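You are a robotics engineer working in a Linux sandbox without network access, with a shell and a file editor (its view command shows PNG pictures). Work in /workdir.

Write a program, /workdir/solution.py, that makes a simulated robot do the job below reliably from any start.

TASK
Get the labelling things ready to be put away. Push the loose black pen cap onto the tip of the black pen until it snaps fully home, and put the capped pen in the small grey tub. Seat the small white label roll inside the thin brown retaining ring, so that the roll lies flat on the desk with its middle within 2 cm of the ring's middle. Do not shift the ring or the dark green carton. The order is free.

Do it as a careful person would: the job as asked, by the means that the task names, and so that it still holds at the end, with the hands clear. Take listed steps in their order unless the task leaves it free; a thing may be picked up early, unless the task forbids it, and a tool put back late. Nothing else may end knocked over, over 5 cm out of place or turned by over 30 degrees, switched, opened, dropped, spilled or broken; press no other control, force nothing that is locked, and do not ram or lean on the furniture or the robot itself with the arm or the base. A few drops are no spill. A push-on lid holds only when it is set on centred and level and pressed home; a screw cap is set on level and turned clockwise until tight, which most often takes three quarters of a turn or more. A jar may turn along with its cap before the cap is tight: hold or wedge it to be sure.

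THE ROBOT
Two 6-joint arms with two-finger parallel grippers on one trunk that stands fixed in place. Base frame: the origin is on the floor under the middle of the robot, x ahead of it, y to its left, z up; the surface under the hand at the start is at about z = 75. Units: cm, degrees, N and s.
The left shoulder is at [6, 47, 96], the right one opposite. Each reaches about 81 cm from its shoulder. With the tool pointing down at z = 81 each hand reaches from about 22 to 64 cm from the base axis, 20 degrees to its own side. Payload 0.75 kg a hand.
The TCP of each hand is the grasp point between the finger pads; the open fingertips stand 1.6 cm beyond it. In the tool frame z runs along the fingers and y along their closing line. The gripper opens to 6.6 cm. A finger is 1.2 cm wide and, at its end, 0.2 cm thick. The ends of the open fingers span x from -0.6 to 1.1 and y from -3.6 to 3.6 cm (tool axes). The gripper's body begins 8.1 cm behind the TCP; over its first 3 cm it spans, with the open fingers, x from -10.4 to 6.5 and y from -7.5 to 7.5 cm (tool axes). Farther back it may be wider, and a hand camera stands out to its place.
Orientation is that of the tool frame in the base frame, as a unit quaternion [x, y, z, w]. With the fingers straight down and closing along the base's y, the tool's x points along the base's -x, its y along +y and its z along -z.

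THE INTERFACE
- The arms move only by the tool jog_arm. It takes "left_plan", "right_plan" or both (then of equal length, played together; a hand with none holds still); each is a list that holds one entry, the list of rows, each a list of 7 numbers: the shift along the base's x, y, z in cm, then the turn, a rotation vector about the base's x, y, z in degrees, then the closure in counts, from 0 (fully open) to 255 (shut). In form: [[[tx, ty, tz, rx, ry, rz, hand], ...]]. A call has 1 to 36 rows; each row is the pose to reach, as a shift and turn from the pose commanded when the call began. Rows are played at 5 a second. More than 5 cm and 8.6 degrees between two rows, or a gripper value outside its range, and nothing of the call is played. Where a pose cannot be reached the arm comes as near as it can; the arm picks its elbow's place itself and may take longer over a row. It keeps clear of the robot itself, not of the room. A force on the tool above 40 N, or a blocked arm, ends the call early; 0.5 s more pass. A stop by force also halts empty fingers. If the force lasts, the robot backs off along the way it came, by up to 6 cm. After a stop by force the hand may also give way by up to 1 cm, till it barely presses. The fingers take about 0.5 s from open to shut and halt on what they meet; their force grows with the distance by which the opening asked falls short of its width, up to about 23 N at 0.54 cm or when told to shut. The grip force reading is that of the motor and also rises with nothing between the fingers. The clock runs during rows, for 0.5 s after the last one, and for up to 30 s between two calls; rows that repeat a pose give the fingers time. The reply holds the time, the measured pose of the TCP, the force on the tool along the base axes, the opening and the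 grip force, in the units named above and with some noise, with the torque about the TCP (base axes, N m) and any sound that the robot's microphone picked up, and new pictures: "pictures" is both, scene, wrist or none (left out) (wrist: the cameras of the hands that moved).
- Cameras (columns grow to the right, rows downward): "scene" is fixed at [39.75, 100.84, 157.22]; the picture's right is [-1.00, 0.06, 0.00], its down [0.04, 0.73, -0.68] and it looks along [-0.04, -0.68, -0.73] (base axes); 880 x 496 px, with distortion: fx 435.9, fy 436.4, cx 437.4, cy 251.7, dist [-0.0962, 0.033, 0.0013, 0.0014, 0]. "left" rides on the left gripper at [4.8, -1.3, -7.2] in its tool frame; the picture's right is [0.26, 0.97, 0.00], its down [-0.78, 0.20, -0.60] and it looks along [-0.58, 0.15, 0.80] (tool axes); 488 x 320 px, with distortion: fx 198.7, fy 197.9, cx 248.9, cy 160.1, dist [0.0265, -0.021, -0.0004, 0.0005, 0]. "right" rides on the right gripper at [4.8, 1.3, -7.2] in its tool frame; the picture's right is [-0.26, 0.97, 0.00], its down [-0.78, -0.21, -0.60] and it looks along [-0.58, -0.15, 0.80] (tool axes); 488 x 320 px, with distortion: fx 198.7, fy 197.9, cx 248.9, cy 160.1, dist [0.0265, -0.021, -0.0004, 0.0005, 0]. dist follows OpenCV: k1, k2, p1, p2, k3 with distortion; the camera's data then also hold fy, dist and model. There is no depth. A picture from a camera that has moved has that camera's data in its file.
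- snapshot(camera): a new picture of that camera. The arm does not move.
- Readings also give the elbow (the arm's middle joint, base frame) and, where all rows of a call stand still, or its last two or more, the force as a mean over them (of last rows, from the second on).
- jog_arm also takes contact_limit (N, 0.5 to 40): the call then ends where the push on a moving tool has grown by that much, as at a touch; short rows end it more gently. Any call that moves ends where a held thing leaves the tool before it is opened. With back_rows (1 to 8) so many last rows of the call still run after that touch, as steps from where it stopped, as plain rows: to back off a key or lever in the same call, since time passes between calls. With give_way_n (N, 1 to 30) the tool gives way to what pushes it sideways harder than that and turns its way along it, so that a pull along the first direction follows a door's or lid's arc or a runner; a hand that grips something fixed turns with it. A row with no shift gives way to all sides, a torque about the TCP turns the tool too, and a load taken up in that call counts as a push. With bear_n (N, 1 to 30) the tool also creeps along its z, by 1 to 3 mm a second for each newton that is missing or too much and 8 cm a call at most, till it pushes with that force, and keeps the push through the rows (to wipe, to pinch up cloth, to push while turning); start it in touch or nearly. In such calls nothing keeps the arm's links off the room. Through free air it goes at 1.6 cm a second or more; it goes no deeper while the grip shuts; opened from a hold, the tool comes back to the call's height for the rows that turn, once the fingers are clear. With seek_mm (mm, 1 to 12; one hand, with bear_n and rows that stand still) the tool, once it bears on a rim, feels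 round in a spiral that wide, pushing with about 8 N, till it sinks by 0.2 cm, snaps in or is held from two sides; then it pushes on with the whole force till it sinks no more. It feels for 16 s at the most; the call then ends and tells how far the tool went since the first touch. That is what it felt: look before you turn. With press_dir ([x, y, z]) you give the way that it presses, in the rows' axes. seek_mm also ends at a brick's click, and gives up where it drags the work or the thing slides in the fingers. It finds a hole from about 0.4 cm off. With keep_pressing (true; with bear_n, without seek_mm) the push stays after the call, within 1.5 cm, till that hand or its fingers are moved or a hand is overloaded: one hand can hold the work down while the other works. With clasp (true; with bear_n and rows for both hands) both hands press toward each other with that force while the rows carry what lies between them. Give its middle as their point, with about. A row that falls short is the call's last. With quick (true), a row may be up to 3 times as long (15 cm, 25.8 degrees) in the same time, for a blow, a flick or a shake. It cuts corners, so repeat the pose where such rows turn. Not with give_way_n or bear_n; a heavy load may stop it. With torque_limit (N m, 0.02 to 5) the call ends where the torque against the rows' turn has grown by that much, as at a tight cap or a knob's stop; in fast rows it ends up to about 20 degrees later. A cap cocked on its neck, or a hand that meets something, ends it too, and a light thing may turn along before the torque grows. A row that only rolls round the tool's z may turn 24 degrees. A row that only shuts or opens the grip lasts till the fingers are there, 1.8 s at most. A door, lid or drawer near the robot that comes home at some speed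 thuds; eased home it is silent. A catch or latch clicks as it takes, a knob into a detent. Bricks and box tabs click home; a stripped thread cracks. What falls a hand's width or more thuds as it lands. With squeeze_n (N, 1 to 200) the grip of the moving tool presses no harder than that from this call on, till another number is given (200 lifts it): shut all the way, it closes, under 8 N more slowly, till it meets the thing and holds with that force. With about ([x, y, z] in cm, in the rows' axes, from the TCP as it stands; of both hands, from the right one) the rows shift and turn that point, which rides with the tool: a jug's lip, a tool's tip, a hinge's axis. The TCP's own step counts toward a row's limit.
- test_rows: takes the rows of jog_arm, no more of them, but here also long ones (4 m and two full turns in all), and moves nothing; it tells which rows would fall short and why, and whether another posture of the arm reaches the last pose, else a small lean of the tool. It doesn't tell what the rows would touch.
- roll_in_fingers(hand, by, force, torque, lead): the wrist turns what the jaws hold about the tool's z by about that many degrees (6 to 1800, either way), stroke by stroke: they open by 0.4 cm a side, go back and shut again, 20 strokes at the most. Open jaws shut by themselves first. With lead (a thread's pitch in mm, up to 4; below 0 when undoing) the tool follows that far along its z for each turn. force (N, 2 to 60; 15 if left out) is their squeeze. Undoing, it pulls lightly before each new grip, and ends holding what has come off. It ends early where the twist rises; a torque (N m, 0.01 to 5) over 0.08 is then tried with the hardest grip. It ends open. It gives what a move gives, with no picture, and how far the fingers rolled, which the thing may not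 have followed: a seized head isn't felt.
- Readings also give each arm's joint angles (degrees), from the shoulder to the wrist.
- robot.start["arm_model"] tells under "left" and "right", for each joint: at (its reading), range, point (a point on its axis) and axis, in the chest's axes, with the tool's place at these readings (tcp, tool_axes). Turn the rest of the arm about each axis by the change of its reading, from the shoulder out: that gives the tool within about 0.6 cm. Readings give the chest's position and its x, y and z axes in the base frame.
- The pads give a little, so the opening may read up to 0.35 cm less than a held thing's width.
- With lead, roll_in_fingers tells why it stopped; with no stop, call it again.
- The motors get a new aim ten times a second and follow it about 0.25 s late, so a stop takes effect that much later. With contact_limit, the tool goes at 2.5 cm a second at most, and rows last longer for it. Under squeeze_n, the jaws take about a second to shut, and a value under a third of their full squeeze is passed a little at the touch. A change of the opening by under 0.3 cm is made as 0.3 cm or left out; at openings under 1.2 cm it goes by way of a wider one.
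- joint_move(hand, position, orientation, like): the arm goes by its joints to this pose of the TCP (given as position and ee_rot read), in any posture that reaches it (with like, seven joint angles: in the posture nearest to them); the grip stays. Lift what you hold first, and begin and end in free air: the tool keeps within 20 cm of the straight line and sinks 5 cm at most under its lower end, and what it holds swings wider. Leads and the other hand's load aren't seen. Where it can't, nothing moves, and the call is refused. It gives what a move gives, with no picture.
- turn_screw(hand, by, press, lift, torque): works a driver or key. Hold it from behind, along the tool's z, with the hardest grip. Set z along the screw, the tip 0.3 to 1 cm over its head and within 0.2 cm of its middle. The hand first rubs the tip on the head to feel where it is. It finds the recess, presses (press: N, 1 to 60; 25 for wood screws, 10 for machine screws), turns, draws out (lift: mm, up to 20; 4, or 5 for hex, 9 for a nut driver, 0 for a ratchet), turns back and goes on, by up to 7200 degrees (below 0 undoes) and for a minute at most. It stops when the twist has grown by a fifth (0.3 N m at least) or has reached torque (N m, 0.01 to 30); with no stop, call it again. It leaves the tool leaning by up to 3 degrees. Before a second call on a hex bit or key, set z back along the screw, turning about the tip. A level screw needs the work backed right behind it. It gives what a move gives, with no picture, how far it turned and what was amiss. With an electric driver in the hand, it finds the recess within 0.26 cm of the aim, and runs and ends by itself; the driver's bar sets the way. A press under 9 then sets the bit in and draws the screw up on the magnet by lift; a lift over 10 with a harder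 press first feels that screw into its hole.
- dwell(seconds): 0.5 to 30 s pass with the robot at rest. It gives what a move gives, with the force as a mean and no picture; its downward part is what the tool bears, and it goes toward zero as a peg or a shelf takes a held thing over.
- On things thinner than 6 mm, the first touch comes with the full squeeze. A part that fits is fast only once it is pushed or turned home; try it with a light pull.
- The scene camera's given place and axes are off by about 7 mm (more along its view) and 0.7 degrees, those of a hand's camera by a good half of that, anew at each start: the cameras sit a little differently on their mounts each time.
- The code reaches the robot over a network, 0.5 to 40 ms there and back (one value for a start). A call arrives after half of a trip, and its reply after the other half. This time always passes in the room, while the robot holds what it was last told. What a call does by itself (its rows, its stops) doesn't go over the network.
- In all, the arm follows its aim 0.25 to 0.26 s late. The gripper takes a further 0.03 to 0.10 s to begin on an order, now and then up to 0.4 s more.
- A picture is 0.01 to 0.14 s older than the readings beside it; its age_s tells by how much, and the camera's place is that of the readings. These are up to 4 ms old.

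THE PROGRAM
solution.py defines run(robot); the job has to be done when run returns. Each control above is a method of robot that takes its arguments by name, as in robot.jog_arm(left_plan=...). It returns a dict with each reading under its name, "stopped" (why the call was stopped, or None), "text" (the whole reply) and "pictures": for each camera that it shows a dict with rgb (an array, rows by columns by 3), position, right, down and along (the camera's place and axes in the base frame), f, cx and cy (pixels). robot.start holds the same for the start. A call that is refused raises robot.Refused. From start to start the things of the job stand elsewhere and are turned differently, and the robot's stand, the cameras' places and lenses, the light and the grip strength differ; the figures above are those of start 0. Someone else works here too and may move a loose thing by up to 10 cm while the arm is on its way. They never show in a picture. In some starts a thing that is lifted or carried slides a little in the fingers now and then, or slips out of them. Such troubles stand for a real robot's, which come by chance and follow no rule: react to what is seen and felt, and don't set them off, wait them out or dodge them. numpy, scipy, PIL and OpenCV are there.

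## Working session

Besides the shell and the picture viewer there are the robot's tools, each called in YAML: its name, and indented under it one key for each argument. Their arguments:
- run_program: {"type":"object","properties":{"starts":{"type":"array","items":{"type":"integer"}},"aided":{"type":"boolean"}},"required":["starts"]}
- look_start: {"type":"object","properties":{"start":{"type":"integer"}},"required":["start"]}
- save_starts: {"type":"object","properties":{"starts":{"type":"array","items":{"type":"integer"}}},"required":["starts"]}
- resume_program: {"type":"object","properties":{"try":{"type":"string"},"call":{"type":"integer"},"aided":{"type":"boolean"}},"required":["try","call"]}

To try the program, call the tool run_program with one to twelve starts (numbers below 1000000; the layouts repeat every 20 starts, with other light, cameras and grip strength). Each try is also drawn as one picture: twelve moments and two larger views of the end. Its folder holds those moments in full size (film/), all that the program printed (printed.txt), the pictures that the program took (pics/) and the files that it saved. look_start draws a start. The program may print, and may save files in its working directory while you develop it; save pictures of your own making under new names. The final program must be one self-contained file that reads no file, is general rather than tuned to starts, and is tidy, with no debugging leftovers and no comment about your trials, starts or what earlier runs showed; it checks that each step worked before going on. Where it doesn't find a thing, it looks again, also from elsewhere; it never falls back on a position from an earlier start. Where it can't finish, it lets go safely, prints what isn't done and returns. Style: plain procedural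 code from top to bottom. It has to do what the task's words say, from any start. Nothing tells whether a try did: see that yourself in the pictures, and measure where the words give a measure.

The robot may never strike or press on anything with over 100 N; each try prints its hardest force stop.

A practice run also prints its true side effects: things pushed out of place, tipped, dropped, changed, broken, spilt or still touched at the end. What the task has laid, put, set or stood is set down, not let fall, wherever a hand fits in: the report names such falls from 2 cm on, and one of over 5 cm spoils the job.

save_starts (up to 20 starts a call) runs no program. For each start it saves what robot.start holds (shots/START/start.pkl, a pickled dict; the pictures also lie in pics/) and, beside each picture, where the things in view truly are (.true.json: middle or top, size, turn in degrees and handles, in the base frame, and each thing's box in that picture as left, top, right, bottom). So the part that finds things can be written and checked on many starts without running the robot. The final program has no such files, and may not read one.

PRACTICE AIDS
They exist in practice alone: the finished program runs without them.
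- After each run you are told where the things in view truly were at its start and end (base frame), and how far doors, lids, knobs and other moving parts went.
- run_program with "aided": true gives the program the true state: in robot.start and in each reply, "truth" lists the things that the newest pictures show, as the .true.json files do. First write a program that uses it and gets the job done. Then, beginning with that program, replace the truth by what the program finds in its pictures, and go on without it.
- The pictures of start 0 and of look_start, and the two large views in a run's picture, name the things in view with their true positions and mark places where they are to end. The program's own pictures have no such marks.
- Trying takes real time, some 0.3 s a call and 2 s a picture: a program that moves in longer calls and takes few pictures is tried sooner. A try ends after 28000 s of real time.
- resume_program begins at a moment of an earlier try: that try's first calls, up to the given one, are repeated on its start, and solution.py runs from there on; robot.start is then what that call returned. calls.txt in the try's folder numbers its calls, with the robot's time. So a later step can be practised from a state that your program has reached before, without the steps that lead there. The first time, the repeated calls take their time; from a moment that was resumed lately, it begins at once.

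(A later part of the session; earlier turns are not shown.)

```bash
cd /workdir/src; cat a_motion.py b_camera.py c_shapes.py
```

```text
"""Cap the pen, lay it in the tub, and seat the label roll in its ring.

Units are cm and degrees. Poses are true poses in the base frame: the joint
offsets and the hand cameras' mounts are calibrated from pictures first.
"""
import contextlib
import itertools

import cv2
import numpy as np
from scipy.ndimage import map_coordinates
from scipy.optimize import least_squares
from scipy.spatial.transform import Rotation

HANDS = ("left", "right")
SIDE = {"left": 1, "right": -1}
UP = np.array([0.0, 0.0, 1.0])
JOINTS = [0, 1, 3, 4, 5, 6]
FULL_GAP = 6.6
WRIST_LENGTH = 20.0
# From shoulder to wrist: the most, and what an arm does with ease.
REACH, EASY_REACH = 59.5, 57.3

# A joint rests SAG * load from its aim, give or take its friction band.
SAG = np.array([0.0, 1.5, 0.95, 4.6, 2.0, 0.0])
BAND = np.array([0.13, 0.5, 0.36, 0.15, 0.22, 0.15])
BAND_BY_LOAD = np.array([0.0, 0.68, 0.0, 0.0, 0.0, 0.0])
# N cm of torque for each degree that a joint is held from its aim.
STIFFNESS = np.array([280.0, 280.0, 280.0, 120.0, 150.0, 150.0])

ARMS = {}
HEARD = []


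class Trouble(Exception):
    """A step that could not be done."""


class Stopped(Trouble):
    """A move that the robot cut short."""


# ---------------------------------------------------------------- kinematics

def turn(vector):
    return cv2.Rodrigues(np.radians(np.asarray(vector, float)))[0]


def turn_of(matrix):
    return Rotation.from_matrix(matrix).as_rotvec(degrees=True)


def unit(vector):
    vector = np.asarray(vector, float)
    return vector / np.maximum(np.linalg.norm(vector, axis=-1, keepdims=True), 1e-12)


def flat(heading):
    return np.array([np.cos(np.radians(heading)), np.sin(np.radians(heading)), 0.0])


def heading_of(vector):
    return np.degrees(np.arctan2(vector[1], vector[0]))


def lean(heading, tilt=0.0, roll=0.0, over=False):
    """Tool axes: the fingers lean by tilt towards the heading and roll about it.

    The hand camera rides under the fingers, or above them with over.
    """
    down = np.diag([1.0, -1.0, -1.0] if over else [-1.0, 1.0, -1.0])
    return turn([0, 0, heading]) @ turn([roll, 0, 0]) @ turn([0, -tilt, 0]) @ down


def chain(hand, joints):
    """The tool's place and axes, and each joint's axis and a point on it."""
    arm = ARMS[hand]
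    rot, shift, axes, points = np.eye(3), np.zeros(3), [], []
    for axis, point, angle in zip(arm["axes"], arm["points"], joints - arm["at"]):
        axes.append(rot @ axis)
        points.append(rot @ point + shift)
        step = turn(axis * angle)
        shift = shift + rot @ (point - step @ point)
        rot = rot @ step
    return rot @ arm["tcp"] + shift, rot @ arm["tool"], np.array(axes), np.array(points)


def solve(hand, place, axes, joints):
    """The joint angles for a pose, found from a guess nearby."""
    joints = np.array(joints, float)
    for _ in range(60):
        now, now_axes, hinges, points = chain(hand, joints)
        error = np.r_[place - now, np.radians(turn_of(axes @ now_axes.T)) * WRIST_LENGTH]
        if np.abs(error).max() < 1e-3:
            break
        jac = np.c_[np.cross(hinges, now - points), hinges * WRIST_LENGTH].T
        step = np.degrees(np.linalg.solve(jac.T @ jac + 0.05 * np.eye(6), jac.T @ error))
        joints += step * min(1.0, 10.0 / max(np.abs(step).max(), 1e-9))
    return joints


def stretch(hand, place, axes):
    """The distance from shoulder to wrist at a pose."""
    return np.linalg.norm(place - WRIST_LENGTH * axes[:, 2] - ARMS[hand]["points"][1])


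def posture(hand, place, axes, margin=10.0):
    """Joint angles for a pose, with elbow and wrist bent their usual way and some play left, or None."""
    if stretch(hand, place, axes) > REACH:
        return None
    arm = ARMS[hand]
    joints = np.array([0.0, 25.0, 75.0, 0.0, 0.0, 0.0])
    wrist = place - WRIST_LENGTH * axes[:, 2]
    joints[0] = -SIDE[hand] * heading_of(wrist - arm["points"][1])
    straight = chain(hand, joints)
    for _ in range(8):
        _, _, hinges, points = straight
        jac = np.cross(hinges[:3], points[4] - points[:3]).T
        joints[:3] += np.clip(np.degrees(np.linalg.lstsq(jac, wrist - points[4], rcond=None)[0]), -20, 20)
        straight = chain(hand, joints)
    _, tool, hinges, _ = straight
    bend = np.cross(tool[:, 2], axes[:, 2])
    joints[3] = np.degrees(np.arctan2(np.cross(hinges[4], bend) @ hinges[3], hinges[4] @ bend))
    joints[4] = np.degrees(np.arccos(np.clip(tool[:, 2] @ axes[:, 2], -1, 1)))
    _, tool, hinges, _ = chain(hand, joints)
    joints[5] = turn_of(axes @ tool.T) @ hinges[5]
    joints = solve(hand, place, axes, joints)
    low, high = arm["range"].T
    read = joints - arm["offset"]
    if np.any(read < low + margin) or np.any(read > high - margin) or read[4] < 5 + margin:
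        return None
    return joints


def pose(hand):
    """Where the tool truly is."""
    return chain(hand, ARMS[hand]["read"] + ARMS[hand]["offset"])[:2]


def load(hand, joints):
    """The weight that each joint bears, in a measure of its own."""
    tcp, _, axes, points = chain(hand, joints)
    masses = (points[[1, 2, 4]] + [points[2], points[4], tcp]) / 2
    return np.array([np.cross(masses[first:] - point, -UP).sum(0) @ axis
                     for first, axis, point in zip([0, 0, 1, 2, 2, 2], axes, points)]) / 100


# -------------------------------------------------------------------- motion

def set_up(robot):
    chest = np.array(robot.start["chest position"], float)
    for hand in HANDS:
        model = robot.start["arm_model"][hand]
        left, _, right = np.linalg.svd(np.array(model["tool_axes"]).T)
        ARMS[hand] = dict(
            at=np.array(model["at"])[JOINTS], range=np.array(model["range"])[JOINTS],
            axes=unit(np.array(model["axis"])[JOINTS]), points=np.array(model["point"])[JOINTS] + chest,
            tcp=model["tcp"] + chest, tool=left @ right, offset=np.zeros(6), mount=np.zeros(6),
            grip=0, held=None)
    take_readings(robot.start)
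    for hand in HANDS:
        forget_aim(hand)


def take_readings(reply):
    for hand in HANDS:
        axes = Rotation.from_quat(reply[hand + "_ee_rot"]).as_matrix()
        guess = np.array(reply[hand + "_joint angles"])[JOINTS]
        ARMS[hand]["read"] = solve(hand, np.array(reply[hand + "_position"]), axes, guess)
        ARMS[hand]["gap"] = reply[hand + "_finger_gap"]
    return reply


def forget_aim(hand):
    """Guess the commanded pose anew, as after a call that was cut short."""
    arm = ARMS[hand]
    arm["aim"] = arm["read"] - SAG * load(hand, arm["read"])
    arm["way"], arm["bias"], arm["push"] = np.zeros(6), np.zeros(6), np.zeros(3)


def lag(hand, joints):
    """How far the joints will rest from their aims, given the way they come and the hand's push."""
    arm, weight = ARMS[hand], load(hand, joints)
    tcp, _, axes, points = chain(hand, joints)
    give = np.cross(axes, tcp - points) @ arm["push"] / STIFFNESS
    return arm["bias"] + SAG * weight - give - arm["way"] * (BAND + BAND_BY_LOAD * np.abs(weight))


def play(robot, aims):
    """Lead hands through lists of joint aims. A stop, or a thing that slips out, raises Trouble."""
    plans = {}
    for hand, rows in aims.items():
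        place, axes = chain(hand, ARMS[hand]["aim"])[:2]
        plans[hand + "_plan"] = [[[*map(float, p - place), *map(float, turn_of(a @ axes.T)), ARMS[hand]["grip"]]
                                  for p, a in (chain(hand, aim)[:2] for aim in rows)]]
    reply = take_readings(robot.jog_arm(**plans))
    HEARD.extend(line for line in reply["text"].splitlines() if line.startswith("heard"))
    for hand, rows in aims.items():
        ARMS[hand]["aim"] = rows[-1]
        if reply["stopped"]:
            forget_aim(hand)
    for hand in HANDS:
        if ARMS[hand]["held"] and ARMS[hand]["gap"] < 0.4:
            raise Trouble(f"the {lose(hand)} slipped out of the fingers")
    if reply["stopped"]:
        raise Stopped(reply["stopped"])


def row_size(hand, first, second):
    """A step between two aims, as a share of the largest that a row may make."""
    (p, a), (q, b) = chain(hand, first)[:2], chain(hand, second)[:2]
    return max(np.linalg.norm(q - p) / 4.8, np.linalg.norm(turn_of(b @ a.T)) / 8.2)


def follow(robot, paths):
    """Lead the joints along paths of readings, with aims that make up for friction."""
    aims = {hand: [ARMS[hand]["aim"]] for hand in paths}
    last = {hand: ARMS[hand]["read"] for hand in paths}
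    for step in zip(*paths.values()):
        wanted = {}
        for hand, joints in zip(paths, step):
            moves = np.abs(joints - last[hand]) > 0.06
            ARMS[hand]["way"] = np.where(moves, np.sign(joints - last[hand]), ARMS[hand]["way"])
            last[hand] = np.where(moves, joints, last[hand])
            wanted[hand] = joints - lag(hand, joints)
        parts = int(np.ceil(max(row_size(hand, aims[hand][-1], wanted[hand]) for hand in paths) + 1e-6))
        for hand in paths:
            aims[hand] += list(np.linspace(aims[hand][-1], wanted[hand], parts + 1)[1:])
    for first in range(1, len(next(iter(aims.values()))), 36):
        play(robot, {hand: rows[first:first + 36] for hand, rows in aims.items()})
    for hand, path in paths.items():
        ARMS[hand]["bias"] += np.clip(ARMS[hand]["read"] - path[-1], -0.6, 0.6) * 0.7


def eased(count):
    share = np.arange(1, count + 1) / count
    return 0.25 * share + 0.75 * (1 - np.cos(np.pi * share)) / 2


def swing(robot, goals):
    """Go through free air by the joints to poses, given by hand."""
    ends = {}
    for hand, (place, axes) in goals.items():
        joints = posture(hand, place, axes, 2)
        if joints is None:
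            raise Trouble(f"the {hand} hand cannot reach {np.round(place)}")
        ends[hand] = joints - ARMS[hand]["offset"]
    count = 2 + int(max(np.abs((ends[h] - ARMS[h]["read"]) / [2.5, 2.5, 4, 6, 5, 6]).max() for h in ends))
    follow(robot, {hand: [ARMS[hand]["read"] + (end - ARMS[hand]["read"]) * share for share in eased(count)]
                   for hand, end in ends.items()})


def glide(robot, goals, speed=8.0):
    """Go in straight lines to poses, given by hand."""
    moves = {}
    for hand, (place, axes) in goals.items():
        start, start_axes = pose(hand)
        moves[hand] = start, start_axes, place - start, turn_of(axes @ start_axes.T)
    count = 1 + int(max(max(np.linalg.norm(shift) * 5 / speed, np.linalg.norm(twist) * 1.8 / speed)
                        for _, _, shift, twist in moves.values()))
    paths = {}
    for hand, (start, start_axes, shift, twist) in moves.items():
        joints, paths[hand] = ARMS[hand]["read"] + ARMS[hand]["offset"], []
        for share in eased(count):
            joints = solve(hand, start + shift * share, turn(twist * share) @ start_axes, joints)
            paths[hand].append(joints - ARMS[hand]["offset"])
    follow(robot, paths)


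def nudge(robot, shifts, push=np.zeros(3)):
    """Shift tools a little by their first three joints; the hands may push against each other."""
    aims = {}
    for hand, shift in shifts.items():
        arm = ARMS[hand]
        tcp, _, axes, points = chain(hand, arm["read"] + arm["offset"])
        levers = np.radians(np.cross(axes, tcp - points))[:3]
        steps = np.linalg.solve(levers.T, shift)
        steps = np.r_[steps * (np.abs(steps) * np.linalg.norm(levers, axis=1) > 0.025), 0, 0, 0]
        before = lag(hand, arm["read"])
        arm["way"], arm["push"] = np.where(steps == 0, arm["way"], np.sign(steps)), SIDE[hand] * push
        aims[hand] = [arm["aim"] + steps + before - lag(hand, arm["read"])]
    play(robot, aims)


def settle(robot, goals, within=0.12, speed=8.0):
    """Glide to poses and correct till the tools are there."""
    for _ in range(3):
        glide(robot, goals, speed)
        if all(np.linalg.norm(turn_of(pose(hand)[1] @ axes.T)) < 1 for hand, (_, axes) in goals.items()):
            break
    for _ in range(6):
        errors = {hand: place - pose(hand)[0] for hand, (place, _) in goals.items()}
        shifts = {hand: 0.8 * error / max(1, np.linalg.norm(error)) for hand, error in errors.items()
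                  if np.linalg.norm(error) > within}
        if not shifts:
            break
        nudge(robot, shifts)


def relax(robot, hand):
    """Put a hand's aims in the middle of the joints' friction, where it does not creep."""
    ARMS[hand]["way"], ARMS[hand]["push"] = np.zeros(6), np.zeros(3)
    follow(robot, {hand: [ARMS[hand]["read"]]})


def set_gap(robot, hand, gap):
    ARMS[hand]["grip"] = int(round(255 * (1 - gap / FULL_GAP)))
    play(robot, {hand: [ARMS[hand]["aim"]] * 3})

# ------------------------------------------------------------------- cameras

# A finger's outline in the tool frame; y counts from half the gap outwards.
FINGER_EDGES = np.array([[[0.85, 0.11, 1.6], [1.49, 1.48, -1.6]],
                         [[-0.12, -0.04, 1.6], [0.85, -0.04, 1.6]],
                         [[-1.87, 0.43, -3.4], [-0.12, -0.04, 1.6]]])
FINGER_HULL = np.array([[0.85, -0.04, 1.6], [0.85, 0.11, 1.6], [-0.12, -0.04, 1.6], [-3.0, 0.7, -6.5],
                        [1.5, 1.5, -1.6], [2.2, 0.3, -2.5], [2.4, 2.4, -3.0], [2.4, 2.6, -6.5], [2.4, 0.7, -6.5]])


def view_of(reply, hand):
    picture = reply["pictures"][hand]
    left, _, right = np.linalg.svd(np.array([picture[key] for key in ("right", "down", "along")]).T)
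    place, axes = chain(hand, ARMS[hand]["read"])[:2]
    lens = np.array([[picture["f"], 0, picture["cx"]], [0, picture["fy"], picture["cy"]], [0, 0, 1]])
    view = dict(hand=hand, read=ARMS[hand]["read"], gap=ARMS[hand]["gap"], rgb=picture["rgb"],
                lens=lens, dist=np.array(picture["dist"], float),
                seat=axes.T @ (picture["position"] - place), seat_axes=axes.T @ left @ right)
    view["soft"] = cv2.GaussianBlur(picture["rgb"].astype(np.float32), (0, 0), 0.6)
    view["matt"] = cv2.morphologyEx(view["soft"], cv2.MORPH_OPEN, np.ones((5, 5), np.uint8))
    view["grey"], view["black"] = tones(place_camera(view))
    return view


def tones(view):
    """How colourless and how like black plastic each pixel is, from 0 to 1; the fingers tell the colour cast."""
    tone = np.log(cv2.GaussianBlur(view["soft"], (0, 0), 0.6) + 12)
    light = view["matt"].mean(2)
    fingers = (view["free"] == 0) & (light <= np.median(light[view["free"] == 0]))
    tone -= np.median(tone[fingers], axis=0)
    colour = (np.maximum(tone @ [-0.5, 1, -0.5] + 0.015, 0) / 0.1
              + np.maximum(np.abs(tone @ [1, 0, -1] + 0.08) - 0.12, 0) / 0.3)
    bright = np.maximum(light / np.percentile(light, 93) - 0.42, 0) / 0.45
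    return np.clip([1.3 - colour, 1 - colour - bright], 0, 1).astype(np.float32)


def look(robot, hand):
    ARMS[hand]["view"] = view_of(robot.snapshot(camera=hand), hand)
    return ARMS[hand]["view"]


def place_camera(view):
    """Put a view's camera where the calibration has it."""
    arm = ARMS[view["hand"]]
    view["tcp"], view["tool"], view["hinges"], view["points"] = chain(view["hand"], view["read"] + arm["offset"])
< truncated lines 355-487 >
...       continue
        apart = on_desk(views[i], here[pairs[:, 0]]) - on_desk(views[j], there[pairs[:, 1]])
        pairs = pairs[np.linalg.norm(apart, axis=1) < 16]
        if len(pairs) < 10:
            continue
        _, agree = cv2.findEssentialMat(here[pairs[:, 0], :2], there[pairs[:, 1], :2], np.eye(3),
                                        cv2.RANSAC, 0.999, 0.005)
        if agree is not None and agree.sum() >= 9:
            for a, b in pairs[agree.ravel() > 0]:
                parent[root((i, a))] = root((j, b))
    tracks = {}
    for item in list(parent):
        tracks.setdefault(root(item), []).append(item)
    return [track for track in tracks.values() if len({view for view, _ in track}) == len(track)]


def calibrate(views):
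    """Bundle adjustment for both arms' joint offsets and camera mounts.

    Tells how many spots each view has that agree with the result.
    """
    tracks = tracks_in(views)
    if len(tracks) < 20:
        return np.zeros(len(views))
    spots = np.array([np.median([on_desk(views[i], spots_of(views[i])[0][[k]])[0] for i, k in track], axis=0)
                      for track in tracks])
    guess = spots.copy()
    seen_in = np.array([i for track in tracks for i, _ in track])
    seen_spot = np.repeat(np.arange(len(tracks)), [len(track) for track in tracks])
    seen_at = np.array([spots_of(views[i])[0][k, :2] for track in tracks for i, k in track])
    column = np.array([12 * HANDS.index(view["hand"]) for view in views])[seen_in]
    focal = views[0]["lens"][0, 0]
    prior, centre = np.zeros((24, 24)), np.zeros(24)
    for first, hand in zip((0, 12), HANDS):
        prior[first:first + 6, first:first + 6] = np.diag(np.array([1.5, 1.0, 1.5, 3.0, 3.0, 3.0]) ** -2)
        centre[first + 6:first + 12], prior[first + 6:first + 12, first + 6:first + 12] = ARMS[hand]["fingers"]
    for step in range(36):
        eye, axes, tool, hinges, points = (np.array([view[key] for view in views])[seen_in]
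                                           for key in ("eye", "axes", "tool", "hinges", "points"))
        sight = spots[seen_spot] - eye
        local = np.einsum("nij,ni->nj", axes, sight)
        depth = np.maximum(local[:, 2:], 3.0)
        errors = (local[:, :2] / depth - seen_at) * focal
        scale = max(0.5, 20 * 0.8 ** step)
        weight = 1.5 / np.sqrt(1 + (errors ** 2).sum(1) / scale ** 2) / (2 * scale) ** 0.5
        by_spot = (axes[:, :, :2] - axes[:, :, 2:] * (local[:, :2] / depth)[:, None]) * (focal / depth[:, None])
        by_spot = by_spot.transpose(0, 2, 1) * weight[:, None, None]
        tool_axes = tool.transpose(0, 2, 1)
        motions = np.concatenate([np.radians(np.cross(hinges, spots[seen_spot][:, None] - points)), tool_axes,
                                  np.radians(np.cross(tool_axes, sight[:, None]))], 1)
        by_arm = np.zeros((len(errors), 2, 24))
        for first in (0, 12):
            by_arm[column == first, :, first:first + 12] = -(by_spot @ motions.transpose(0, 2, 1))[column == first]
        weighted = errors * weight[:, None]
        own = np.tile(np.eye(3) * 0.002, (len(spots), 1, 1))
        shared, pull = np.zeros((len(spots), 3, 24)), 0.002 * (spots - guess)
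        np.add.at(own, seen_spot, by_spot.transpose(0, 2, 1) @ by_spot)
        np.add.at(shared, seen_spot, by_spot.transpose(0, 2, 1) @ by_arm)
        np.add.at(pull, seen_spot, np.einsum("nki,nk->ni", by_spot, weighted))
        own = np.linalg.inv(own)
        state = np.concatenate([np.r_[ARMS[hand]["offset"], ARMS[hand]["mount"]] for hand in HANDS])
        rows, reduced = by_arm.reshape(-1, 24), (own @ shared).reshape(-1, 24)
        change = -np.linalg.solve(rows.T @ rows + prior - shared.reshape(-1, 24).T @ reduced,
                                  rows.T @ weighted.ravel() + prior @ (state - centre) - reduced.T @ pull.ravel())
        spots -= np.einsum("nij,nj->ni", own, pull + shared @ change)
        for hand, values in zip(HANDS, (state + change).reshape(2, 12)):
            ARMS[hand]["offset"], ARMS[hand]["mount"] = values[:6], values[6:]
        for view in views:
            place_camera(view)
    return np.bincount(seen_in[np.linalg.norm(errors, axis=1) < 0.8], minlength=len(views))


# -------------------------------------------------------------------- shapes
# Each gives the edges that an eye sees, as points and tangents in the thing's own frame.

# Radius along x, which points to the pen's tip and to the cap's mouth.
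PEN_PROFILE = np.array([[-6.4, 0.48], [1.6, 0.48], [5.05, 0.46], [5.25, 0.3], [5.7, 0.19]])
PEN_RINGS = [(-6.4, 0.48, -1), (-5.4, 0.48, 0), (1.6, 0.48, 0), (5.7, 0.19, 0)]
NOSE_PROFILE = np.array([[1.0, 0.46], [5.1, 0.45], [5.15, 0.33], [5.65, 0.22], [5.7, 0.17], [6.4, 0.04]])
NOSE_RINGS = [(5.1, 0.45, 0), (5.65, 0.22, 0), (1.6, 0.47, 0)]
TIP, SHOULDER, MOUTH, BORE = 6.4, 5.1, 1.8, 0.35
CAP_PROFILE = np.array([[-1.8, 0.33], [-1.0, 0.49], [1.8, 0.5]])
CAPPED_END = SHOULDER + 2 * MOUTH
CAPPED_PROFILE = np.array([[-6.4, 0.48], [7.9, 0.48], [CAPPED_END, 0.33]])
CAP_RINGS = [(-1.8, 0.33, -1), (1.8, 0.5, 1)]
CLIP_PROFILE = np.array([[-1.15, 0.11], [2.35, 0.11]])
CLIP_AT = np.array([0.0, 0.68, 0.0])
CLIP_END = np.array([[MOUTH, 0.25], [2.8, 0.25]])
# A cap rests on its clip, to one side or the other.
CLIP_ROLLS = (-22, -158)
CARTON = np.array([16.5, 10.0, 10.3])
TUB = np.array([12.8, 9.8, 6.0])
ROLL_RADIUS, CORE_RADIUS, ROLL_HEIGHT = 4.0, 1.25, 3.6
RING_RADIUS = 4.75
AXIS = np.array([1.0, 0.0, 0.0])


def joined(parts):
    return tuple(np.vstack(column) for column in zip(*parts))


def circle(radius, count):
    angles = np.linspace(0, 2 * np.pi, count, endpoint=False)
    outward = np.c_[np.cos(angles), np.sin(angles), np.zeros(count)]
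    return outward * radius, np.cross(UP, outward)


def lathe_edges(profile, rings, eye):
    """The outline of a turned part; its tangents run the same way round it."""
    along = np.arange(profile[0, 0] + 0.1, profile[-1, 0], 0.2)
    radius = np.interp(along, *profile.T)
    slope = np.gradient(radius, along)[:, None]
    across = unit(np.cross(AXIS, eye))
    parts = [(np.outer(along, AXIS) + side * np.outer(radius, across), -side * AXIS - slope * across)
             for side in (-1, 1)]
    for at, radius, end in rings:
        points, tangents = (np.roll(part, 1, axis=1) for part in circle(radius, int(72 * radius)))
        half = -1 if end * (eye[0] - at) > 0 else 1
        shown = half * points @ unit(eye * [0, 1, 1]) > 0.3 * radius
        parts.append((points[shown] + at * AXIS, tangents[shown] * half * (end or 1)))
    return joined(parts)


def pen_edges(eye):
    return lathe_edges(PEN_PROFILE, PEN_RINGS, eye)


def capped_edges(eye):
    return lathe_edges(CAPPED_PROFILE, PEN_RINGS[:3], eye)


def front_edges(eye):
    """The front half of the pen from close by."""
    return lathe_edges(NOSE_PROFILE, NOSE_RINGS, eye)


def nose_edges(eye):
    """The pen's nose alone; its metal point counts twice."""
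    points, tangents = front_edges(eye)
    return joined([(points[points[:, 0] > least], tangents[points[:, 0] > least]) for least in (4.6, 5.6)])


def clear_of(profile, points, eye):
    """Whether an eye's lines of sight to some points pass by a turned part."""
    sight = unit(eye - points)
    nearest = points - sight * ((points * sight)[:, 1:].sum(1) / (sight[:, 1:] ** 2).sum(1))[:, None]
    return np.linalg.norm(nearest[:, 1:], axis=1) > np.interp(nearest[:, 0], *profile.T, -1, -1) + 0.02


def mouth_edges(eye):
    """The edge of the cap's bore, as far as the clip leaves it in sight."""
    points, tangents = (np.roll(part, 1, axis=1) for part in circle(BORE, 32))
    points = points + MOUTH * AXIS
    shown = clear_of(CLIP_END, points - CLIP_AT, eye - CLIP_AT)
    return points[shown], tangents[shown]


def cap_edges(eye):
    """The common outline of the cap's body and its clip."""
    parts = []
    for profile, rings, at, other_profile, other_at in ((CAP_PROFILE, CAP_RINGS, 0, CLIP_PROFILE, CLIP_AT),
                                                        (CLIP_PROFILE, [], CLIP_AT, CAP_PROFILE, 0)):
        points, tangents = lathe_edges(profile, rings, eye - at)
        points = points + at
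        beside = points + 0.15 * np.cross(unit(eye - points), tangents)
        shown = clear_of(other_profile, beside - other_at, eye - other_at)
        parts.append((points[shown], tangents[shown]))
    return joined(parts)


def held_cap_edges(eye):
    """The same outline, to be sought from close by in a picture without its highlights."""
    return cap_edges(eye)


def carton_edges(eye):
    """The outline of the box, and the edges of its top; the origin is the top's middle."""
    parts, middle = [], -UP * CARTON / 2
    for length, first, second in ((0, 1, 2), (1, 0, 2), (2, 0, 1)):
        for signs in itertools.product((-1, 1), repeat=2):
            corner = np.zeros(3)
            corner[[first, second]] = signs * CARTON[[first, second]] / 2
            facing = (eye - middle - corner)[[first, second]] * signs > 0
            if facing.sum() == 1:
                steps = np.arange(0.6, CARTON[length] - 0.4, 0.6) - CARTON[length] / 2
                tangents = np.tile(np.eye(3)[length], (len(steps), 1))
                parts.append((middle + corner + tangents * steps[:, None], tangents))
    return joined(parts)


def tub_edges(eye):
    """The rim, with its rounded corners; the origin is the rim's middle."""
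    corners, tangents = circle(1.3, 16)
    half = TUB[:2] / 2 - 1.3
    corners[:, :2] += np.sign(np.round(corners[:, :2], 6)) * half
    parts = [(corners, tangents)]
    for length, side in itertools.product((0, 1), (-1, 1)):
        steps = np.linspace(-half[length], half[length], int(4 * half[length]))
        tangents = np.tile(np.eye(3)[length], (len(steps), 1))
        parts.append((tangents * steps[:, None] + np.eye(3)[1 - length] * side * TUB / 2, tangents))
    return joined(parts)


def roll_edges(eye):
    """The top's outer and inner edge, and the near side of the foot; the origin is the top's middle."""
    rim, tangents = circle(ROLL_RADIUS, 48)
    near = (rim * (eye - rim)).sum(1) > ROLL_RADIUS * 2
    return joined([(rim, tangents), circle(CORE_RADIUS, 20), (rim[near] - UP * ROLL_HEIGHT, tangents[near])])


def ring_edges(eye):
    return circle(RING_RADIUS, 72)


# ------------------------------------------------------------------- fitting

def edge_scores(view, pixels, normals, offsets, edges):
    """How much of an edge lies at each offset across a contour.

    The ring is a thin dark line, and the cap is told from what is round it by its blackness.
    """
    wide = np.r_[offsets[0] - [2.0, 1.5, 1.0, 0.5], offsets, offsets[-1] + [0.5, 1.0, 1.5, 2.0]]
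    across = pixels[:, None] + normals[:, None] * wide[:, None]
    along = (normals[:, ::-1] * [1, -1])[:, None]
    image = view[{cap_edges: "black", held_cap_edges: "matt"}.get(edges, "soft")]
    profile = np.mean([sample(image, across + step * along) for step in (-1.5, 0, 1.5)], axis=0)
    free = sample(view["free"], across[:, 4:-4]) > 0
    if edges is cap_edges:
        return np.maximum(profile[:, 1:-7] - profile[:, 7:-1], 0) * free * 1.4
    if edges is mouth_edges:
        light = np.log(profile.mean(2) + 4)
        return np.clip(light[:, 1:-7] - light[:, 7:-1], 0, 1.2) * free * 0.8
    if edges is ring_edges:
        change = np.maximum((np.minimum(profile[:, 8:], profile[:, :-8]) - profile[:, 4:-4]).mean(2), 0) * 3
    else:
        change = np.linalg.norm(profile[:, 5:-3] - profile[:, 3:-5], axis=2)
    change /= np.sqrt(profile.mean((1, 2)) + 30)[:, None]
    return change / (change + 0.8) * free


def contour(view, edges, place, axes):
    """A thing's edges in a view: pixels, normals, and how each moves along its normal with the pose."""
    points, tangents = edges((view["eye"] - place) @ axes)
    points, tangents = points @ axes.T, tangents @ axes.T
    pixels = project(view, place + points)
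    shown = sample(view["free"], pixels) > 0
    points, tangents, pixels = points[shown], tangents[shown], pixels[shown]
    normals = unit(project(view, place + points + 0.01 * tangents) - pixels)[:, ::-1] * [1, -1]
    slopes = np.stack([((project(view, place + points + 0.01 * axis) - pixels) * normals).sum(1) * 100
                       for axis in np.eye(3)], 1)
    return pixels, normals, np.c_[slopes @ axes, np.radians(np.cross(points, slopes)) @ axes]


def fit_edges(views, edges, place, axes, spread, wide=True):
    """Fit a shape to the edges in some views, from a pose that is known to within spread.

    The spread is three shifts and three turns in the thing's own axes. Gives the pose, the
    mean strength of the edges found, and how many points of them the views show.
    """
    if not views:
        return place, axes, 0.0, 0
    spread = np.array(spread, float) + 1e-4
    state, chance = np.zeros(6 + 2 * len(views)), np.random.default_rng(0)
    prior = np.diag(np.r_[spread, np.full(2 * len(views), 0.7 if len(views) > 1 else 0.01)] ** -2)
    for span in ([16] if wide else []) + [3, 2, 1.5, 1.5, 1.5]:
        offsets, rows, scores = np.arange(-span - 0.5, span + 0.6, 0.5), [], []
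        for k, view in enumerate(views):
            pixels, normals, slopes = contour(view, edges, place + axes @ state[:3], axes @ turn(state[3:6]))
            scores.append(edge_scores(view, pixels + state[6 + 2 * k:8 + 2 * k], normals, offsets, edges))
            rows.append(np.c_[slopes, np.kron(np.eye(len(views))[k], normals)])
        rows, scores = np.vstack(rows), np.vstack(scores)
        if len(rows) < 12:
            return place, axes, 0.0, 0
        if span > 3:
            scores = cv2.GaussianBlur(scores, (7, 1), 1.5)
            for scale in (1.0, 0.5, 0.25):
                tries = state[:6] + chance.normal(size=(1500, 6)) * spread * scale
                tries[0] = state[:6]
                at = np.clip(np.round((tries @ rows[:, :6].T - offsets[0]) * 2), 0, len(offsets) - 1).astype(int)
                worth = scores[np.arange(len(scores)), at].mean(1) - 0.004 * ((tries / spread) ** 2).sum(1)
                state[:6] = tries[worth.argmax()]
            continue
        found, strength = peak(scores * np.exp(-0.15 * (offsets / span) ** 2), offsets)
        change = np.zeros(len(state))
        for _ in range(4):
            weights = 2 * strength ** 2 / (1 + ((found - rows @ change) / (0.3 * span)) ** 2)
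            change = np.linalg.solve((rows.T * weights) @ rows + prior, (rows.T * weights) @ found - prior @ state)
        state += change
    support = np.mean(strength * (np.abs(found - rows @ change) < 0.9))
    return place + axes @ state[:3], axes @ turn(state[3:6]), support, len(rows)


def best_fit(view, edges, starts, spread):
    """The strongest of the fits that begin at some poses."""
    return max((fit_edges([view], edges, *start, spread) for start in starts), key=lambda fit: fit[2] * min(fit[3], 24))
```

```bash
cd /workdir/src; cat d_find.py e_plan.py f_look.py
```

```text
# ------------------------------------------------------------------- finding

DESK = 75.0
CELL = 0.2
GRID = np.stack(np.meshgrid(np.arange(24.0, 72.0, CELL), np.arange(-54.0, 54.0, CELL), indexing="ij"), -1)
# For each thing: its edges, its origin's height over what it lies on, the headings to try,
# and the least match and edge strength that count as found.
SHAPES = {"carton": (carton_edges, CARTON[2], range(0, 180, 3), 0.25, 0.55),
          "tub": (tub_edges, TUB[2], range(0, 180, 4), 0.3, 0.5),
          "roll": (roll_edges, ROLL_HEIGHT, [0], 0.35, 0.55),
          "ring": (ring_edges, 0.1, [0], 0.2, 0.4),
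          "pen": (pen_edges, 0.5, range(0, 360, 3), 0.17, 0.56),
          "cap": (cap_edges, 0.5, range(0, 360, 8), 0.22, 0.62)}
# Strips (from x, to x, at y) in pairs: the pen is lighter at the first, the cap blacker.
# The last two pairs still show when the fingers stand round the thing.
CONTRASTS = {"pen": [((-5.1, -4.0, 0), (-6.2, -5.7, 0)), ((-5.1, -4.0, 0), (2.0, 3.2, 0)),
                     ((0.3, 1.2, 0), (2.0, 3.2, 0)), ((0.3, 1.2, 0), (3.5, 4.8, 0))],
             "cap": [((-0.5, 1.4, 0), (-0.5, 1.5, 1.2)), ((-1.4, 0.0, 0), (-0.5, 1.5, -0.9)),
                     ((0.6, 1.4, 0), (2.4, 3.0, 0)), ((-1.4, 0.0, 0), (-3.0, -2.4, 0))]}
THINGS = {}
LOST = set()


def edge_map(views, height, name):
    """The edges that views agree on in a level plane, as vectors at twice their angle."""
    grid = np.dstack([GRID, np.full(GRID.shape[:2], height)])
    total, weights = np.zeros(GRID.shape, np.float32), np.full(GRID.shape[:2], 0.3, np.float32)
    for view in views:
        pixels = project(view, grid).astype(np.float32)
        sight = view["eye"] - grid
        distance = np.linalg.norm(sight, axis=2)
        weight = cv2.erode(cv2.remap(view["free"], pixels, None, cv2.INTER_NEAREST), np.ones((5, 5), np.uint8))
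        weight = weight * np.clip(30 * sight[..., 2] / distance ** 2, 0, 1) ** 2
        image = np.dstack([view["black"] * 2] * 3) if name == "cap" else np.sqrt(view["soft"] + 30)
        fine = cv2.remap(image, cv2.resize(pixels, None, fx=2, fy=2), None, cv2.INTER_LINEAR)
        image = cv2.resize(fine, None, fx=0.5, fy=0.5, interpolation=cv2.INTER_AREA)
        by_x, by_y = cv2.Sobel(image, -1, 0, 1), cv2.Sobel(image, -1, 1, 0)
        doubled = np.dstack([(by_x ** 2 - by_y ** 2).sum(2), 2 * (by_x * by_y).sum(2)])
        total += doubled * (weight / ((by_x ** 2 + by_y ** 2).sum(2) + 4.0))[..., None]
        weights += weight
    return cv2.GaussianBlur(total / weights[..., None], (0, 0), 1.0)


def contrasts(views, name, places, headings, hidden):
    """How well each pair of strips fits a thing at each of some places, from 0 to 1, or a value if it is hidden."""
    if name not in CONTRASTS:
        return np.ones((len(places), 1))
    pairs, angles = np.array(CONTRASTS[name]), np.radians(headings)[:, None, None, None]
    x, y = np.linspace(pairs[..., 0], pairs[..., 1], 4, axis=-1), pairs[..., 2:]
    points = places[:, None, None, None] + np.stack([x * np.cos(angles) - y * np.sin(angles),
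                                                     x * np.sin(angles) + y * np.cos(angles), 0 * x * angles], -1)
    total, weights = hidden * 1e-3, 1e-3
    for view in views:
        pixels = project(view, points)
        sight = view["eye"] - places
        shown = (sample(view["free"], pixels) > 0).all((2, 3))
        weight = shown * (30 * sight[:, 2:] / (sight ** 2).sum(1)[:, None]) ** 2
        image = view["black"] * 1.4 if name == "cap" else np.log(view["soft"].mean(2) + 12) * 2.4
        values = sample(image, pixels).mean(3)
        grey = sample(view["grey"], pixels).mean(3).min(2) if name == "pen" else 1
        total, weights = total + weight * grey * np.clip(values[..., 0] - values[..., 1], -1, 1.5), weights + weight
    return np.clip(total / weights, 0, 1)


def candidates(views, name, height, allowed):
    """The few places and headings where a thing best matches the views at a height."""
    if not views or not allowed.any():
        return []
    edges, _, headings = SHAPES[name][:3]
    field, scores = edge_map(views, height, name), []
    points, tangents = edges(UP * 1000)
    half = int(np.linalg.norm(points, axis=1).max() / CELL) + 2
    for heading in headings:
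        cells = np.round(points @ turn(UP * heading).T / CELL).astype(int) + half
        angles = 2 * np.radians(heading_of(tangents.T) + heading + 90)
        kernel = np.zeros((2 * half + 1, 2 * half + 1, 2), np.float32)
        np.add.at(kernel, (cells[:, 0], cells[:, 1]), np.c_[np.cos(angles), np.sin(angles)] / len(points))
        scores.append(sum(cv2.filter2D(field[..., i], -1, kernel[..., i]) for i in (0, 1)) * allowed)
    scores = np.array(scores)
    which, row, column = np.unravel_index(np.argpartition(-scores.ravel(), 8000)[:8000], scores.shape)
    places, headings = np.c_[GRID[row, column], np.full(len(row), height)], np.array(headings)[which]
    scores = scores[which, row, column] * contrasts(views, name, places, headings, 0).min(1)
    found = []
    while len(found) < 3 and scores.max() > 0.08:
        best = scores.argmax()
        found.append((places[best], headings[best], scores[best]))
        alike = np.cos(np.radians(headings - headings[best])) > 0.5
        scores[alike & (np.linalg.norm(places - places[best], axis=1) < 1.5)] = 0
    return found


def rests(name):
    """The levels that a thing may lie on, each with the cells of the grid where it may."""
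    free = (GRID[..., 0] > 28) & (GRID[..., 0] < 68)
    if name == "carton":
        return [(DESK, free)]
    place, axes = THINGS["carton"]
    on_carton = (np.abs((GRID - place[:2]) @ axes[:2, :2]) < CARTON[:2] / 2).all(2)
    if name == "cap" and "pen" in THINGS:
        pen, pen_axes = THINGS["pen"]
        free &= (np.abs((GRID - pen[:2]) @ pen_axes[:2, :2]) > [6.0, 0.9]).any(2)
    levels = [(place[2] - CARTON[2], free & ~on_carton)]
    if name in CONTRASTS:
        levels.append((place[2], free & on_carton))
    if name == "pen" and "tub" in THINGS:
        rim, rim_axes = THINGS["tub"]
        levels.append((rim[2], (np.abs((GRID - rim[:2]) @ rim_axes[:2, :2]) < TUB[:2] / 2).all(2)))
    return levels


def find(views, name, within=None, share=1.0):
    """Find a thing in some views, within some way of where it last was, and note its pose.

    The views need show only a share of it. Tells whether it was found.
    """
    edges, height, _, least_score, least_support = SHAPES[name]
    height_spread = 0.12 if name in CONTRASTS else 0.3
    near = np.linalg.norm(GRID - THINGS[name][0][:2], axis=2) < within if within else True
    fits = []
    for level, allowed in rests(name):
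        for place, heading, score in candidates(views, name, level + height, allowed & near):
            for roll in CLIP_ROLLS if name == "cap" else (0,):
                if score > least_score * share:
                    fit = fit_edges(views, edges, place, turn(UP * heading) @ turn(AXIS * roll),
                                    [0.25, 0.25, height_spread, 0.5, 0.5, 3])
                    fits.append((fit[2] * score ** 0.3, fit))
    fits = [(worth, fit) for worth, fit in fits if fit[2] > least_support]
    if fits:
        THINGS[name] = max(fits, key=lambda item: item[0])[1][:2]
        LOST.discard(name)
    return bool(fits)


def shows(view, name):
    """Whether a view shows a thing where it is noted, unless that place is hidden from it."""
    place, axes = THINGS[name]
    _, _, support, count = fit_edges([view], SHAPES[name][0], place, axes, [0.1, 0.1, 0.1, 0.5, 0.5, 1], False)
    colours = contrasts([view], name, place[None], [heading_of(axes[:, 0])], 1)[0, -2:].min()
    return count < 20 or (support > 0.8 * SHAPES[name][4] and colours > 0.3)


# ------------------------------------------------------------------ planning

def box_points(low, high):
    grid = np.array(list(itertools.product(*(np.linspace(a, b, 2 + int((b - a) / 1.2)) for a, b in zip(low, high)))))
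    return grid[((grid == low) | (grid == high)).any(1)]


BODY = np.vstack([box_points([-10.4, -7.5, -12.0], [6.5, 7.5, -8.1]), box_points([-4, -4, -24], [4, 4, -12]),
                  box_points([3, -3, -8], [7.5, 3, -6])])
PAD_END = np.array([[-0.4, 0.0, 1.6], [0.85, 0.0, 1.6]])
FINGER = np.vstack([np.linspace(a, b, 2 + int(np.linalg.norm(b - a) / 0.5))
                    for a, b in itertools.combinations(np.vstack([FINGER_HULL, PAD_END]), 2)])
# Half the length and the radius of the room that each rod takes where it lies.
RODS = {"pen": (7.0, 0.5), "cap": (2.3, 0.7)}
# The left hand's pose out of the other's way: place, heading, tilt, roll, and the camera's side.
PARKING = ((42, 30, 97), -90, 45, 0, True)
# Points of what a hand carries.
BULK = {"pen": np.outer(np.linspace(-TIP, CAPPED_END, 15), AXIS), "cap": np.outer([-2.3, 0, 2.3], AXIS),
        "roll": np.vstack([circle(ROLL_RADIUS, 24)[0] - UP * depth for depth in (0, ROLL_HEIGHT)])}


def beyond(excess):
    """The distance from a solid, given how far a point lies past each of its bounds."""
    return np.linalg.norm(np.maximum(excess, 0), axis=1) + np.minimum(excess.max(1), 0)


def distances(points, ignore=None):
    """How far each point is from the desk and the things on it."""
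    result = points[:, 2] - desk_level()
    for name in set(THINGS) - {"ring", ignore}:
        local = (points - THINGS[name][0]) @ THINGS[name][1]
        if name == "carton":
            excess = np.c_[np.abs(local[:, :2]) - CARTON[:2] / 2, local[:, 2]]
        elif name == "tub":
            excess = np.c_[np.abs(beyond(np.abs(local[:, :2]) - TUB[:2] / 2) + 0.3) - 0.3, local[:, 2]]
        elif name == "roll":
            excess = np.c_[np.linalg.norm(local[:, :2], axis=1) - ROLL_RADIUS, local[:, 2]]
        else:
            excess = np.c_[np.abs(local[:, 0]), np.linalg.norm(local[:, 1:], axis=1)] - RODS[name]
        result = np.minimum(result, beyond(excess))
    return result


def desk_level():
    return THINGS["carton"][0][2] - CARTON[2] if "carton" in THINGS else DESK


def fingers_at(place, axes, gap):
    return np.vstack([finger_points(place, axes, gap, FINGER, side) for side in (-1, 1)])


def hand_at(place, axes, gap):
    return np.vstack([place + BODY @ axes.T, fingers_at(place, axes, gap)])


def holds(hand, name):
    return bool(ARMS[hand]["held"]) and ARMS[hand]["held"][0] == name


def held_pose(hand, place=None, axes=None):
    """Where the thing in a hand is, or will be with the tool at a pose."""
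    if place is None:
        place, axes = pose(hand)
    _, seat, seat_axes = ARMS[hand]["held"]
    return place + axes @ seat, axes @ seat_axes


def hold(hand, name, place, axes):
    """Note that a hand holds a thing which is now at a pose."""
    tcp, tool = pose(hand)
    ARMS[hand]["held"] = name, (place - tcp) @ tool, tool.T @ axes
    THINGS.pop(name, None)


def let_go(hand):
    """Note that a hand no longer holds its thing, and give the thing's name."""
    name = ARMS[hand]["held"][0]
    THINGS[name] = held_pose(hand)
    ARMS[hand]["held"] = None
    return name


def miss(name, place):
    """Note that a thing must be sought, beginning under a place."""
    THINGS[name] = np.r_[place[:2], DESK], np.eye(3)
    LOST.add(name)


def lose(hand):
    """Note that a hand's thing has fallen, and give the thing's name."""
    name = let_go(hand)
    miss(name, THINGS[name][0])
    return name


def tool_for(hand, place, axes):
    """The tool's pose that brings the thing in a hand to a pose."""
    _, seat, seat_axes = ARMS[hand]["held"]
    tool = axes @ seat_axes.T
    return place - tool @ seat, tool


def clearance(hand, place, axes):
    """How far a hand at a pose, with what it holds, is from everything on the desk."""
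    points = [hand_at(place, axes, ARMS[hand]["gap"])]
    if ARMS[hand]["held"]:
        seat, seat_axes = held_pose(hand, place, axes)
        points.append(seat + BULK[ARMS[hand]["held"][0]] @ seat_axes.T)
    return distances(np.vstack(points)).min()


def handiest(hand, poses, gap, ignore=None):
    """Of some poses, each with a cost, the best that a hand can take with room to spare, or None."""
    best, least = None, np.inf
    for place, axes, cost in poses:
        joints = posture(hand, place, axes) if cost < least else None
        if joints is not None:
            room = distances(hand_at(place, axes, gap), ignore).min()
            cost += (max(1.5 - room, 0) * 4 + max(35 - joints[4], 0) / 15 + max(abs(joints[5]) - 140, 0) / 15
                     + np.abs(joints[[3, 5]]).sum() / 400)
            if room > 0.4 and cost < least:
                best, least = (place, axes), cost
    return best


def raised(hand, place, axes, height=0.0):
    """A pose lifted to a height, and drawn towards the shoulder as far as the reach demands."""
    place = np.r_[place[:2], max(place[2], height)]
    inward = unit((ARMS[hand]["points"][1] - place + WRIST_LENGTH * axes[:, 2]) * [1, 1, 0])
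    for _ in range(30):
        place = place + inward * 0.5 * (stretch(hand, place, axes) > EASY_REACH)
    return place, axes


def cleared(hand, place, axes):
    """A pose lifted as far as it takes to be clear of the things."""
    for height in range(16):
        stop = raised(hand, place + UP * height, axes)
        if clearance(hand, *stop) > 0.7:
            break
    return stop


def way_is_clear(hand, start, end, room):
    first, last = solve(hand, *start, ARMS[hand]["read"] + ARMS[hand]["offset"]), posture(hand, *end, 2)
    return last is not None and all(clearance(hand, *chain(hand, joints)[:2]) > room
                                    for joints in np.linspace(first, last, 16))


def travel(robot, hand, place, axes):
    """Go to a pose by a way that leads over the things on the desk."""
    near = np.linalg.norm(place - pose(hand)[0]) < 9 and np.linalg.norm(turn_of(axes @ pose(hand)[1].T)) < 10
    for height in np.arange(DESK, DESK + 36, 3.0):
        start, end = raised(hand, *pose(hand), height), raised(hand, place, axes, height)
        if way_is_clear(hand, start, end, 0.6 if near else 2.0):
            break
    else:
        raise Trouble(f"the {hand} hand has no way to {np.round(place)}")
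    if np.linalg.norm(start[0] - pose(hand)[0]) > 0.3:
        glide(robot, {hand: start}, 10)
    swing(robot, {hand: end})
    if np.linalg.norm(end[0] - place) > 0.3:
        glide(robot, {hand: (place, axes)}, 10)


def mirrored(hand, place, heading, tilt, roll, over):
    """A pose given for the left hand, for either hand."""
    side = SIDE[hand]
    return np.array(place) * [1.0, side, 1.0], lean(heading * side, tilt, roll * side, over)


def other(hand):
    return HANDS[hand == "left"]


def park(robot, hand):
    """Take a hand out of the other's way; a laden one waits low."""
    place, axes = mirrored(hand, *PARKING)
    place = place - UP * (6 if ARMS[hand]["held"] else 0)
    if np.linalg.norm(place - pose(hand)[0]) > 2:
        travel(robot, hand, place, axes)


# ------------------------------------------------------------------- looking

SURVEY = [((36, 28, 108), 0, 0, 0, False), ((46, 33, 102), -45, 5, 10, False), ((32, 20, 101), -5, 25, 25, False),
          ((42, 16, 103), 35, 8, -10, False), ((43, 31, 103), -90, 40, 0, True), ((46, 24, 98), -90, 55, 55, True),
          ((46, 16, 99), -90, 45, 0, True), ((49, 15, 101), 0, 40, -15, True)]
# From the middle both hands see the same things, which ties their calibrations together.
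MIDDLE = ((45, 1, 102), -20, 45, 0, True)
# In the tool frame: the hand camera's rough place, and its line of sight through the part that the fingers leave free.
CAMERA_SEAT = np.array([4.8, 0.0, -7.2])
SIGHT = np.array([-0.34, 0.0, 0.94])
# The hands look from over the desk's front part alone, since tall things may stand at its back.
WORK_ROOM = np.array([[30.0, -42.0, DESK], [57.0, 38.0, DESK + 12]])


def tour(robot, shift):
    """Views of the whole desk with both hands."""
    views = []
    for place, *how in SURVEY:
        swing(robot, {hand: raised(hand, *mirrored(hand, np.add(place, shift), *how)) for hand in HANDS})
        views += [look(robot, hand) for hand in HANDS]
    for hand in reversed(HANDS):
        swing(robot, {hand: mirrored(hand, *MIDDLE), other(hand): mirrored(other(hand), *PARKING)})
        views.append(look(robot, hand))
    return views


def survey(robot):
    """Calibrate the arms and their cameras, and find the things; look from elsewhere while any is missing."""
    views = []
    for shift in (0, 0, 0), (-3, 3, -2), (2, 5, 2):
        fresh = tour(robot, shift)
        views += fresh
        for hand in HANDS:
            ARMS[hand]["fingers"] = mount_from_fingers([view for view in views if view["hand"] == hand])
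        spots = calibrate(views)
        note(spots)
        if all(sum(n > 15 for n, view in zip(spots, views) if view["hand"] == hand) > 4 for hand in HANDS):
            if find(fresh, "carton") and all([find(fresh, name) for name in SHAPES if name != "carton"]):
                break
    for name in THINGS: note(name, THINGS[name][0], heading_of(THINGS[name][1][:, 0]))
    if "carton" not in THINGS:
        raise Trouble("the desk cannot be made out")
    for name in set(SHAPES) - set(THINGS):
        miss(name, THINGS["carton"][0])


def look_round(robot, hand):
    """A view in which a roll that the hand carries is left out."""
    view = look(robot, hand)
    if holds(hand, "roll"):
        place, axes, support, _ = fit_edges([view], roll_edges, *held_pose(hand), [0.2, 0.2, 0.2, 2, 2, 0])
        note("roll in hand", place - held_pose(hand)[0], turn_of(axes @ held_pose(hand)[1].T), support)
        if support > 0.5:
            hold(hand, "roll", place, axes)
        hide_roll(view, *held_pose(hand))
    return view


def hide_roll(view, place, axes):
    blot(view, view["free"], place + BULK["roll"] @ axes.T, 3)


def outlooks(hand, name, tcp, tool):
    """Two poses above a given one, a little apart, from which the hand's camera sees most of a thing."""
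    arm, edges, (place, axes) = ARMS[hand], SHAPES[name][0], THINGS[name]
    ranked, across = [], unit(tool[:, 1] * [1, 1, 0])
    for offset in itertools.product((-9, -6, -3, 3, 6, 9), (-7, -3.5, 0, 3.5, 7), (0, 5)):
        shift = np.array(offset) @ [across, np.cross(UP, across), UP]
        stop = cleared(hand, tcp + UP * 3.5 - tool[:, 2] * 1.5 + shift, tool)
        joints = posture(hand, *stop, 4)
        if joints is not None:
            view = place_camera(dict(arm["view"], read=joints - arm["offset"], gap=arm["gap"]))
            if holds(hand, "roll"):
                hide_roll(view, *held_pose(hand, *stop))
            share = len(contour(view, edges, place, axes)[0]) / len(edges((view["eye"] - place) @ axes)[0])
            ranked.append((0.02 * np.linalg.norm(offset) - share, stop))
    stops = [stop for _, stop in sorted(ranked, key=lambda item: item[0])]
    return stops[:1] + [stop for stop in stops if np.linalg.norm(stop[0] - stops[0][0]) > 4.5][:1]


def pose_over(hand, place):
    """The handiest pose from which a hand's camera looks down on a place, or None."""
    heading, poses = heading_of(place - ARMS[hand]["points"][1]), []
    for about, tilt, over in itertools.product((0, -30, 30, -60, 60), (0, 15, 30, 45), (False, True)):
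        tool = lean(heading + about, tilt, 0, over)
        sight = tool @ SIGHT
        wanted = place + sight * (desk_level() + 28 - place[2]) / sight[2] - tool @ CAMERA_SEAT
        stop = raised(hand, wanted, tool)
        poses.append((*stop, np.linalg.norm(stop[0] - wanted) / 4 + 4 * (1 + sight[2])))
    return handiest(hand, poses, FULL_GAP)


def views_over(robot, hand, spot, offsets):
    """Views down on places round a spot; the offsets count away from the hand's shoulder and across that way."""
    away = turn(UP * heading_of(spot - ARMS[hand]["points"][1]))
    views = []
    for offset in offsets:
        stop = pose_over(hand, np.clip(spot + away @ np.r_[offset, 0], *WORK_ROOM))
        if stop is not None:
            travel(robot, hand, *stop)
            views.append(look_round(robot, hand))
    return views


def search(robot, hand, name):
    """Look for a thing that is not where it was: near that place, then farther off, then with the other hand."""
    spot, views = THINGS[name][0], []
    near, far = [(-5, -5), (-5, 5), (5, 0)], [(-12, -12), (10, -12), (10, 12), (-12, 12)]
    for looker, offsets, within in (hand, near, 13), (hand, far, 24), (other(hand), near + far, 50):
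        park(robot, other(looker))
        views += views_over(robot, looker, spot, offsets)
        if find(views, name, within):
            break
    park(robot, other(hand))
    if name in LOST:
        raise Trouble(f"the {name} cannot be found")
    note("search", name, THINGS[name][0], heading_of(THINGS[name][1][:, 0]))


def refit_carton(views):
    place, axes, support, count = fit_edges(views, carton_edges, *THINGS["carton"], [0.4, 0.4, 0.4, 0.5, 0.5, 1])
    if support > 0.5 and count > 60:
        THINGS["carton"] = place, axes
```

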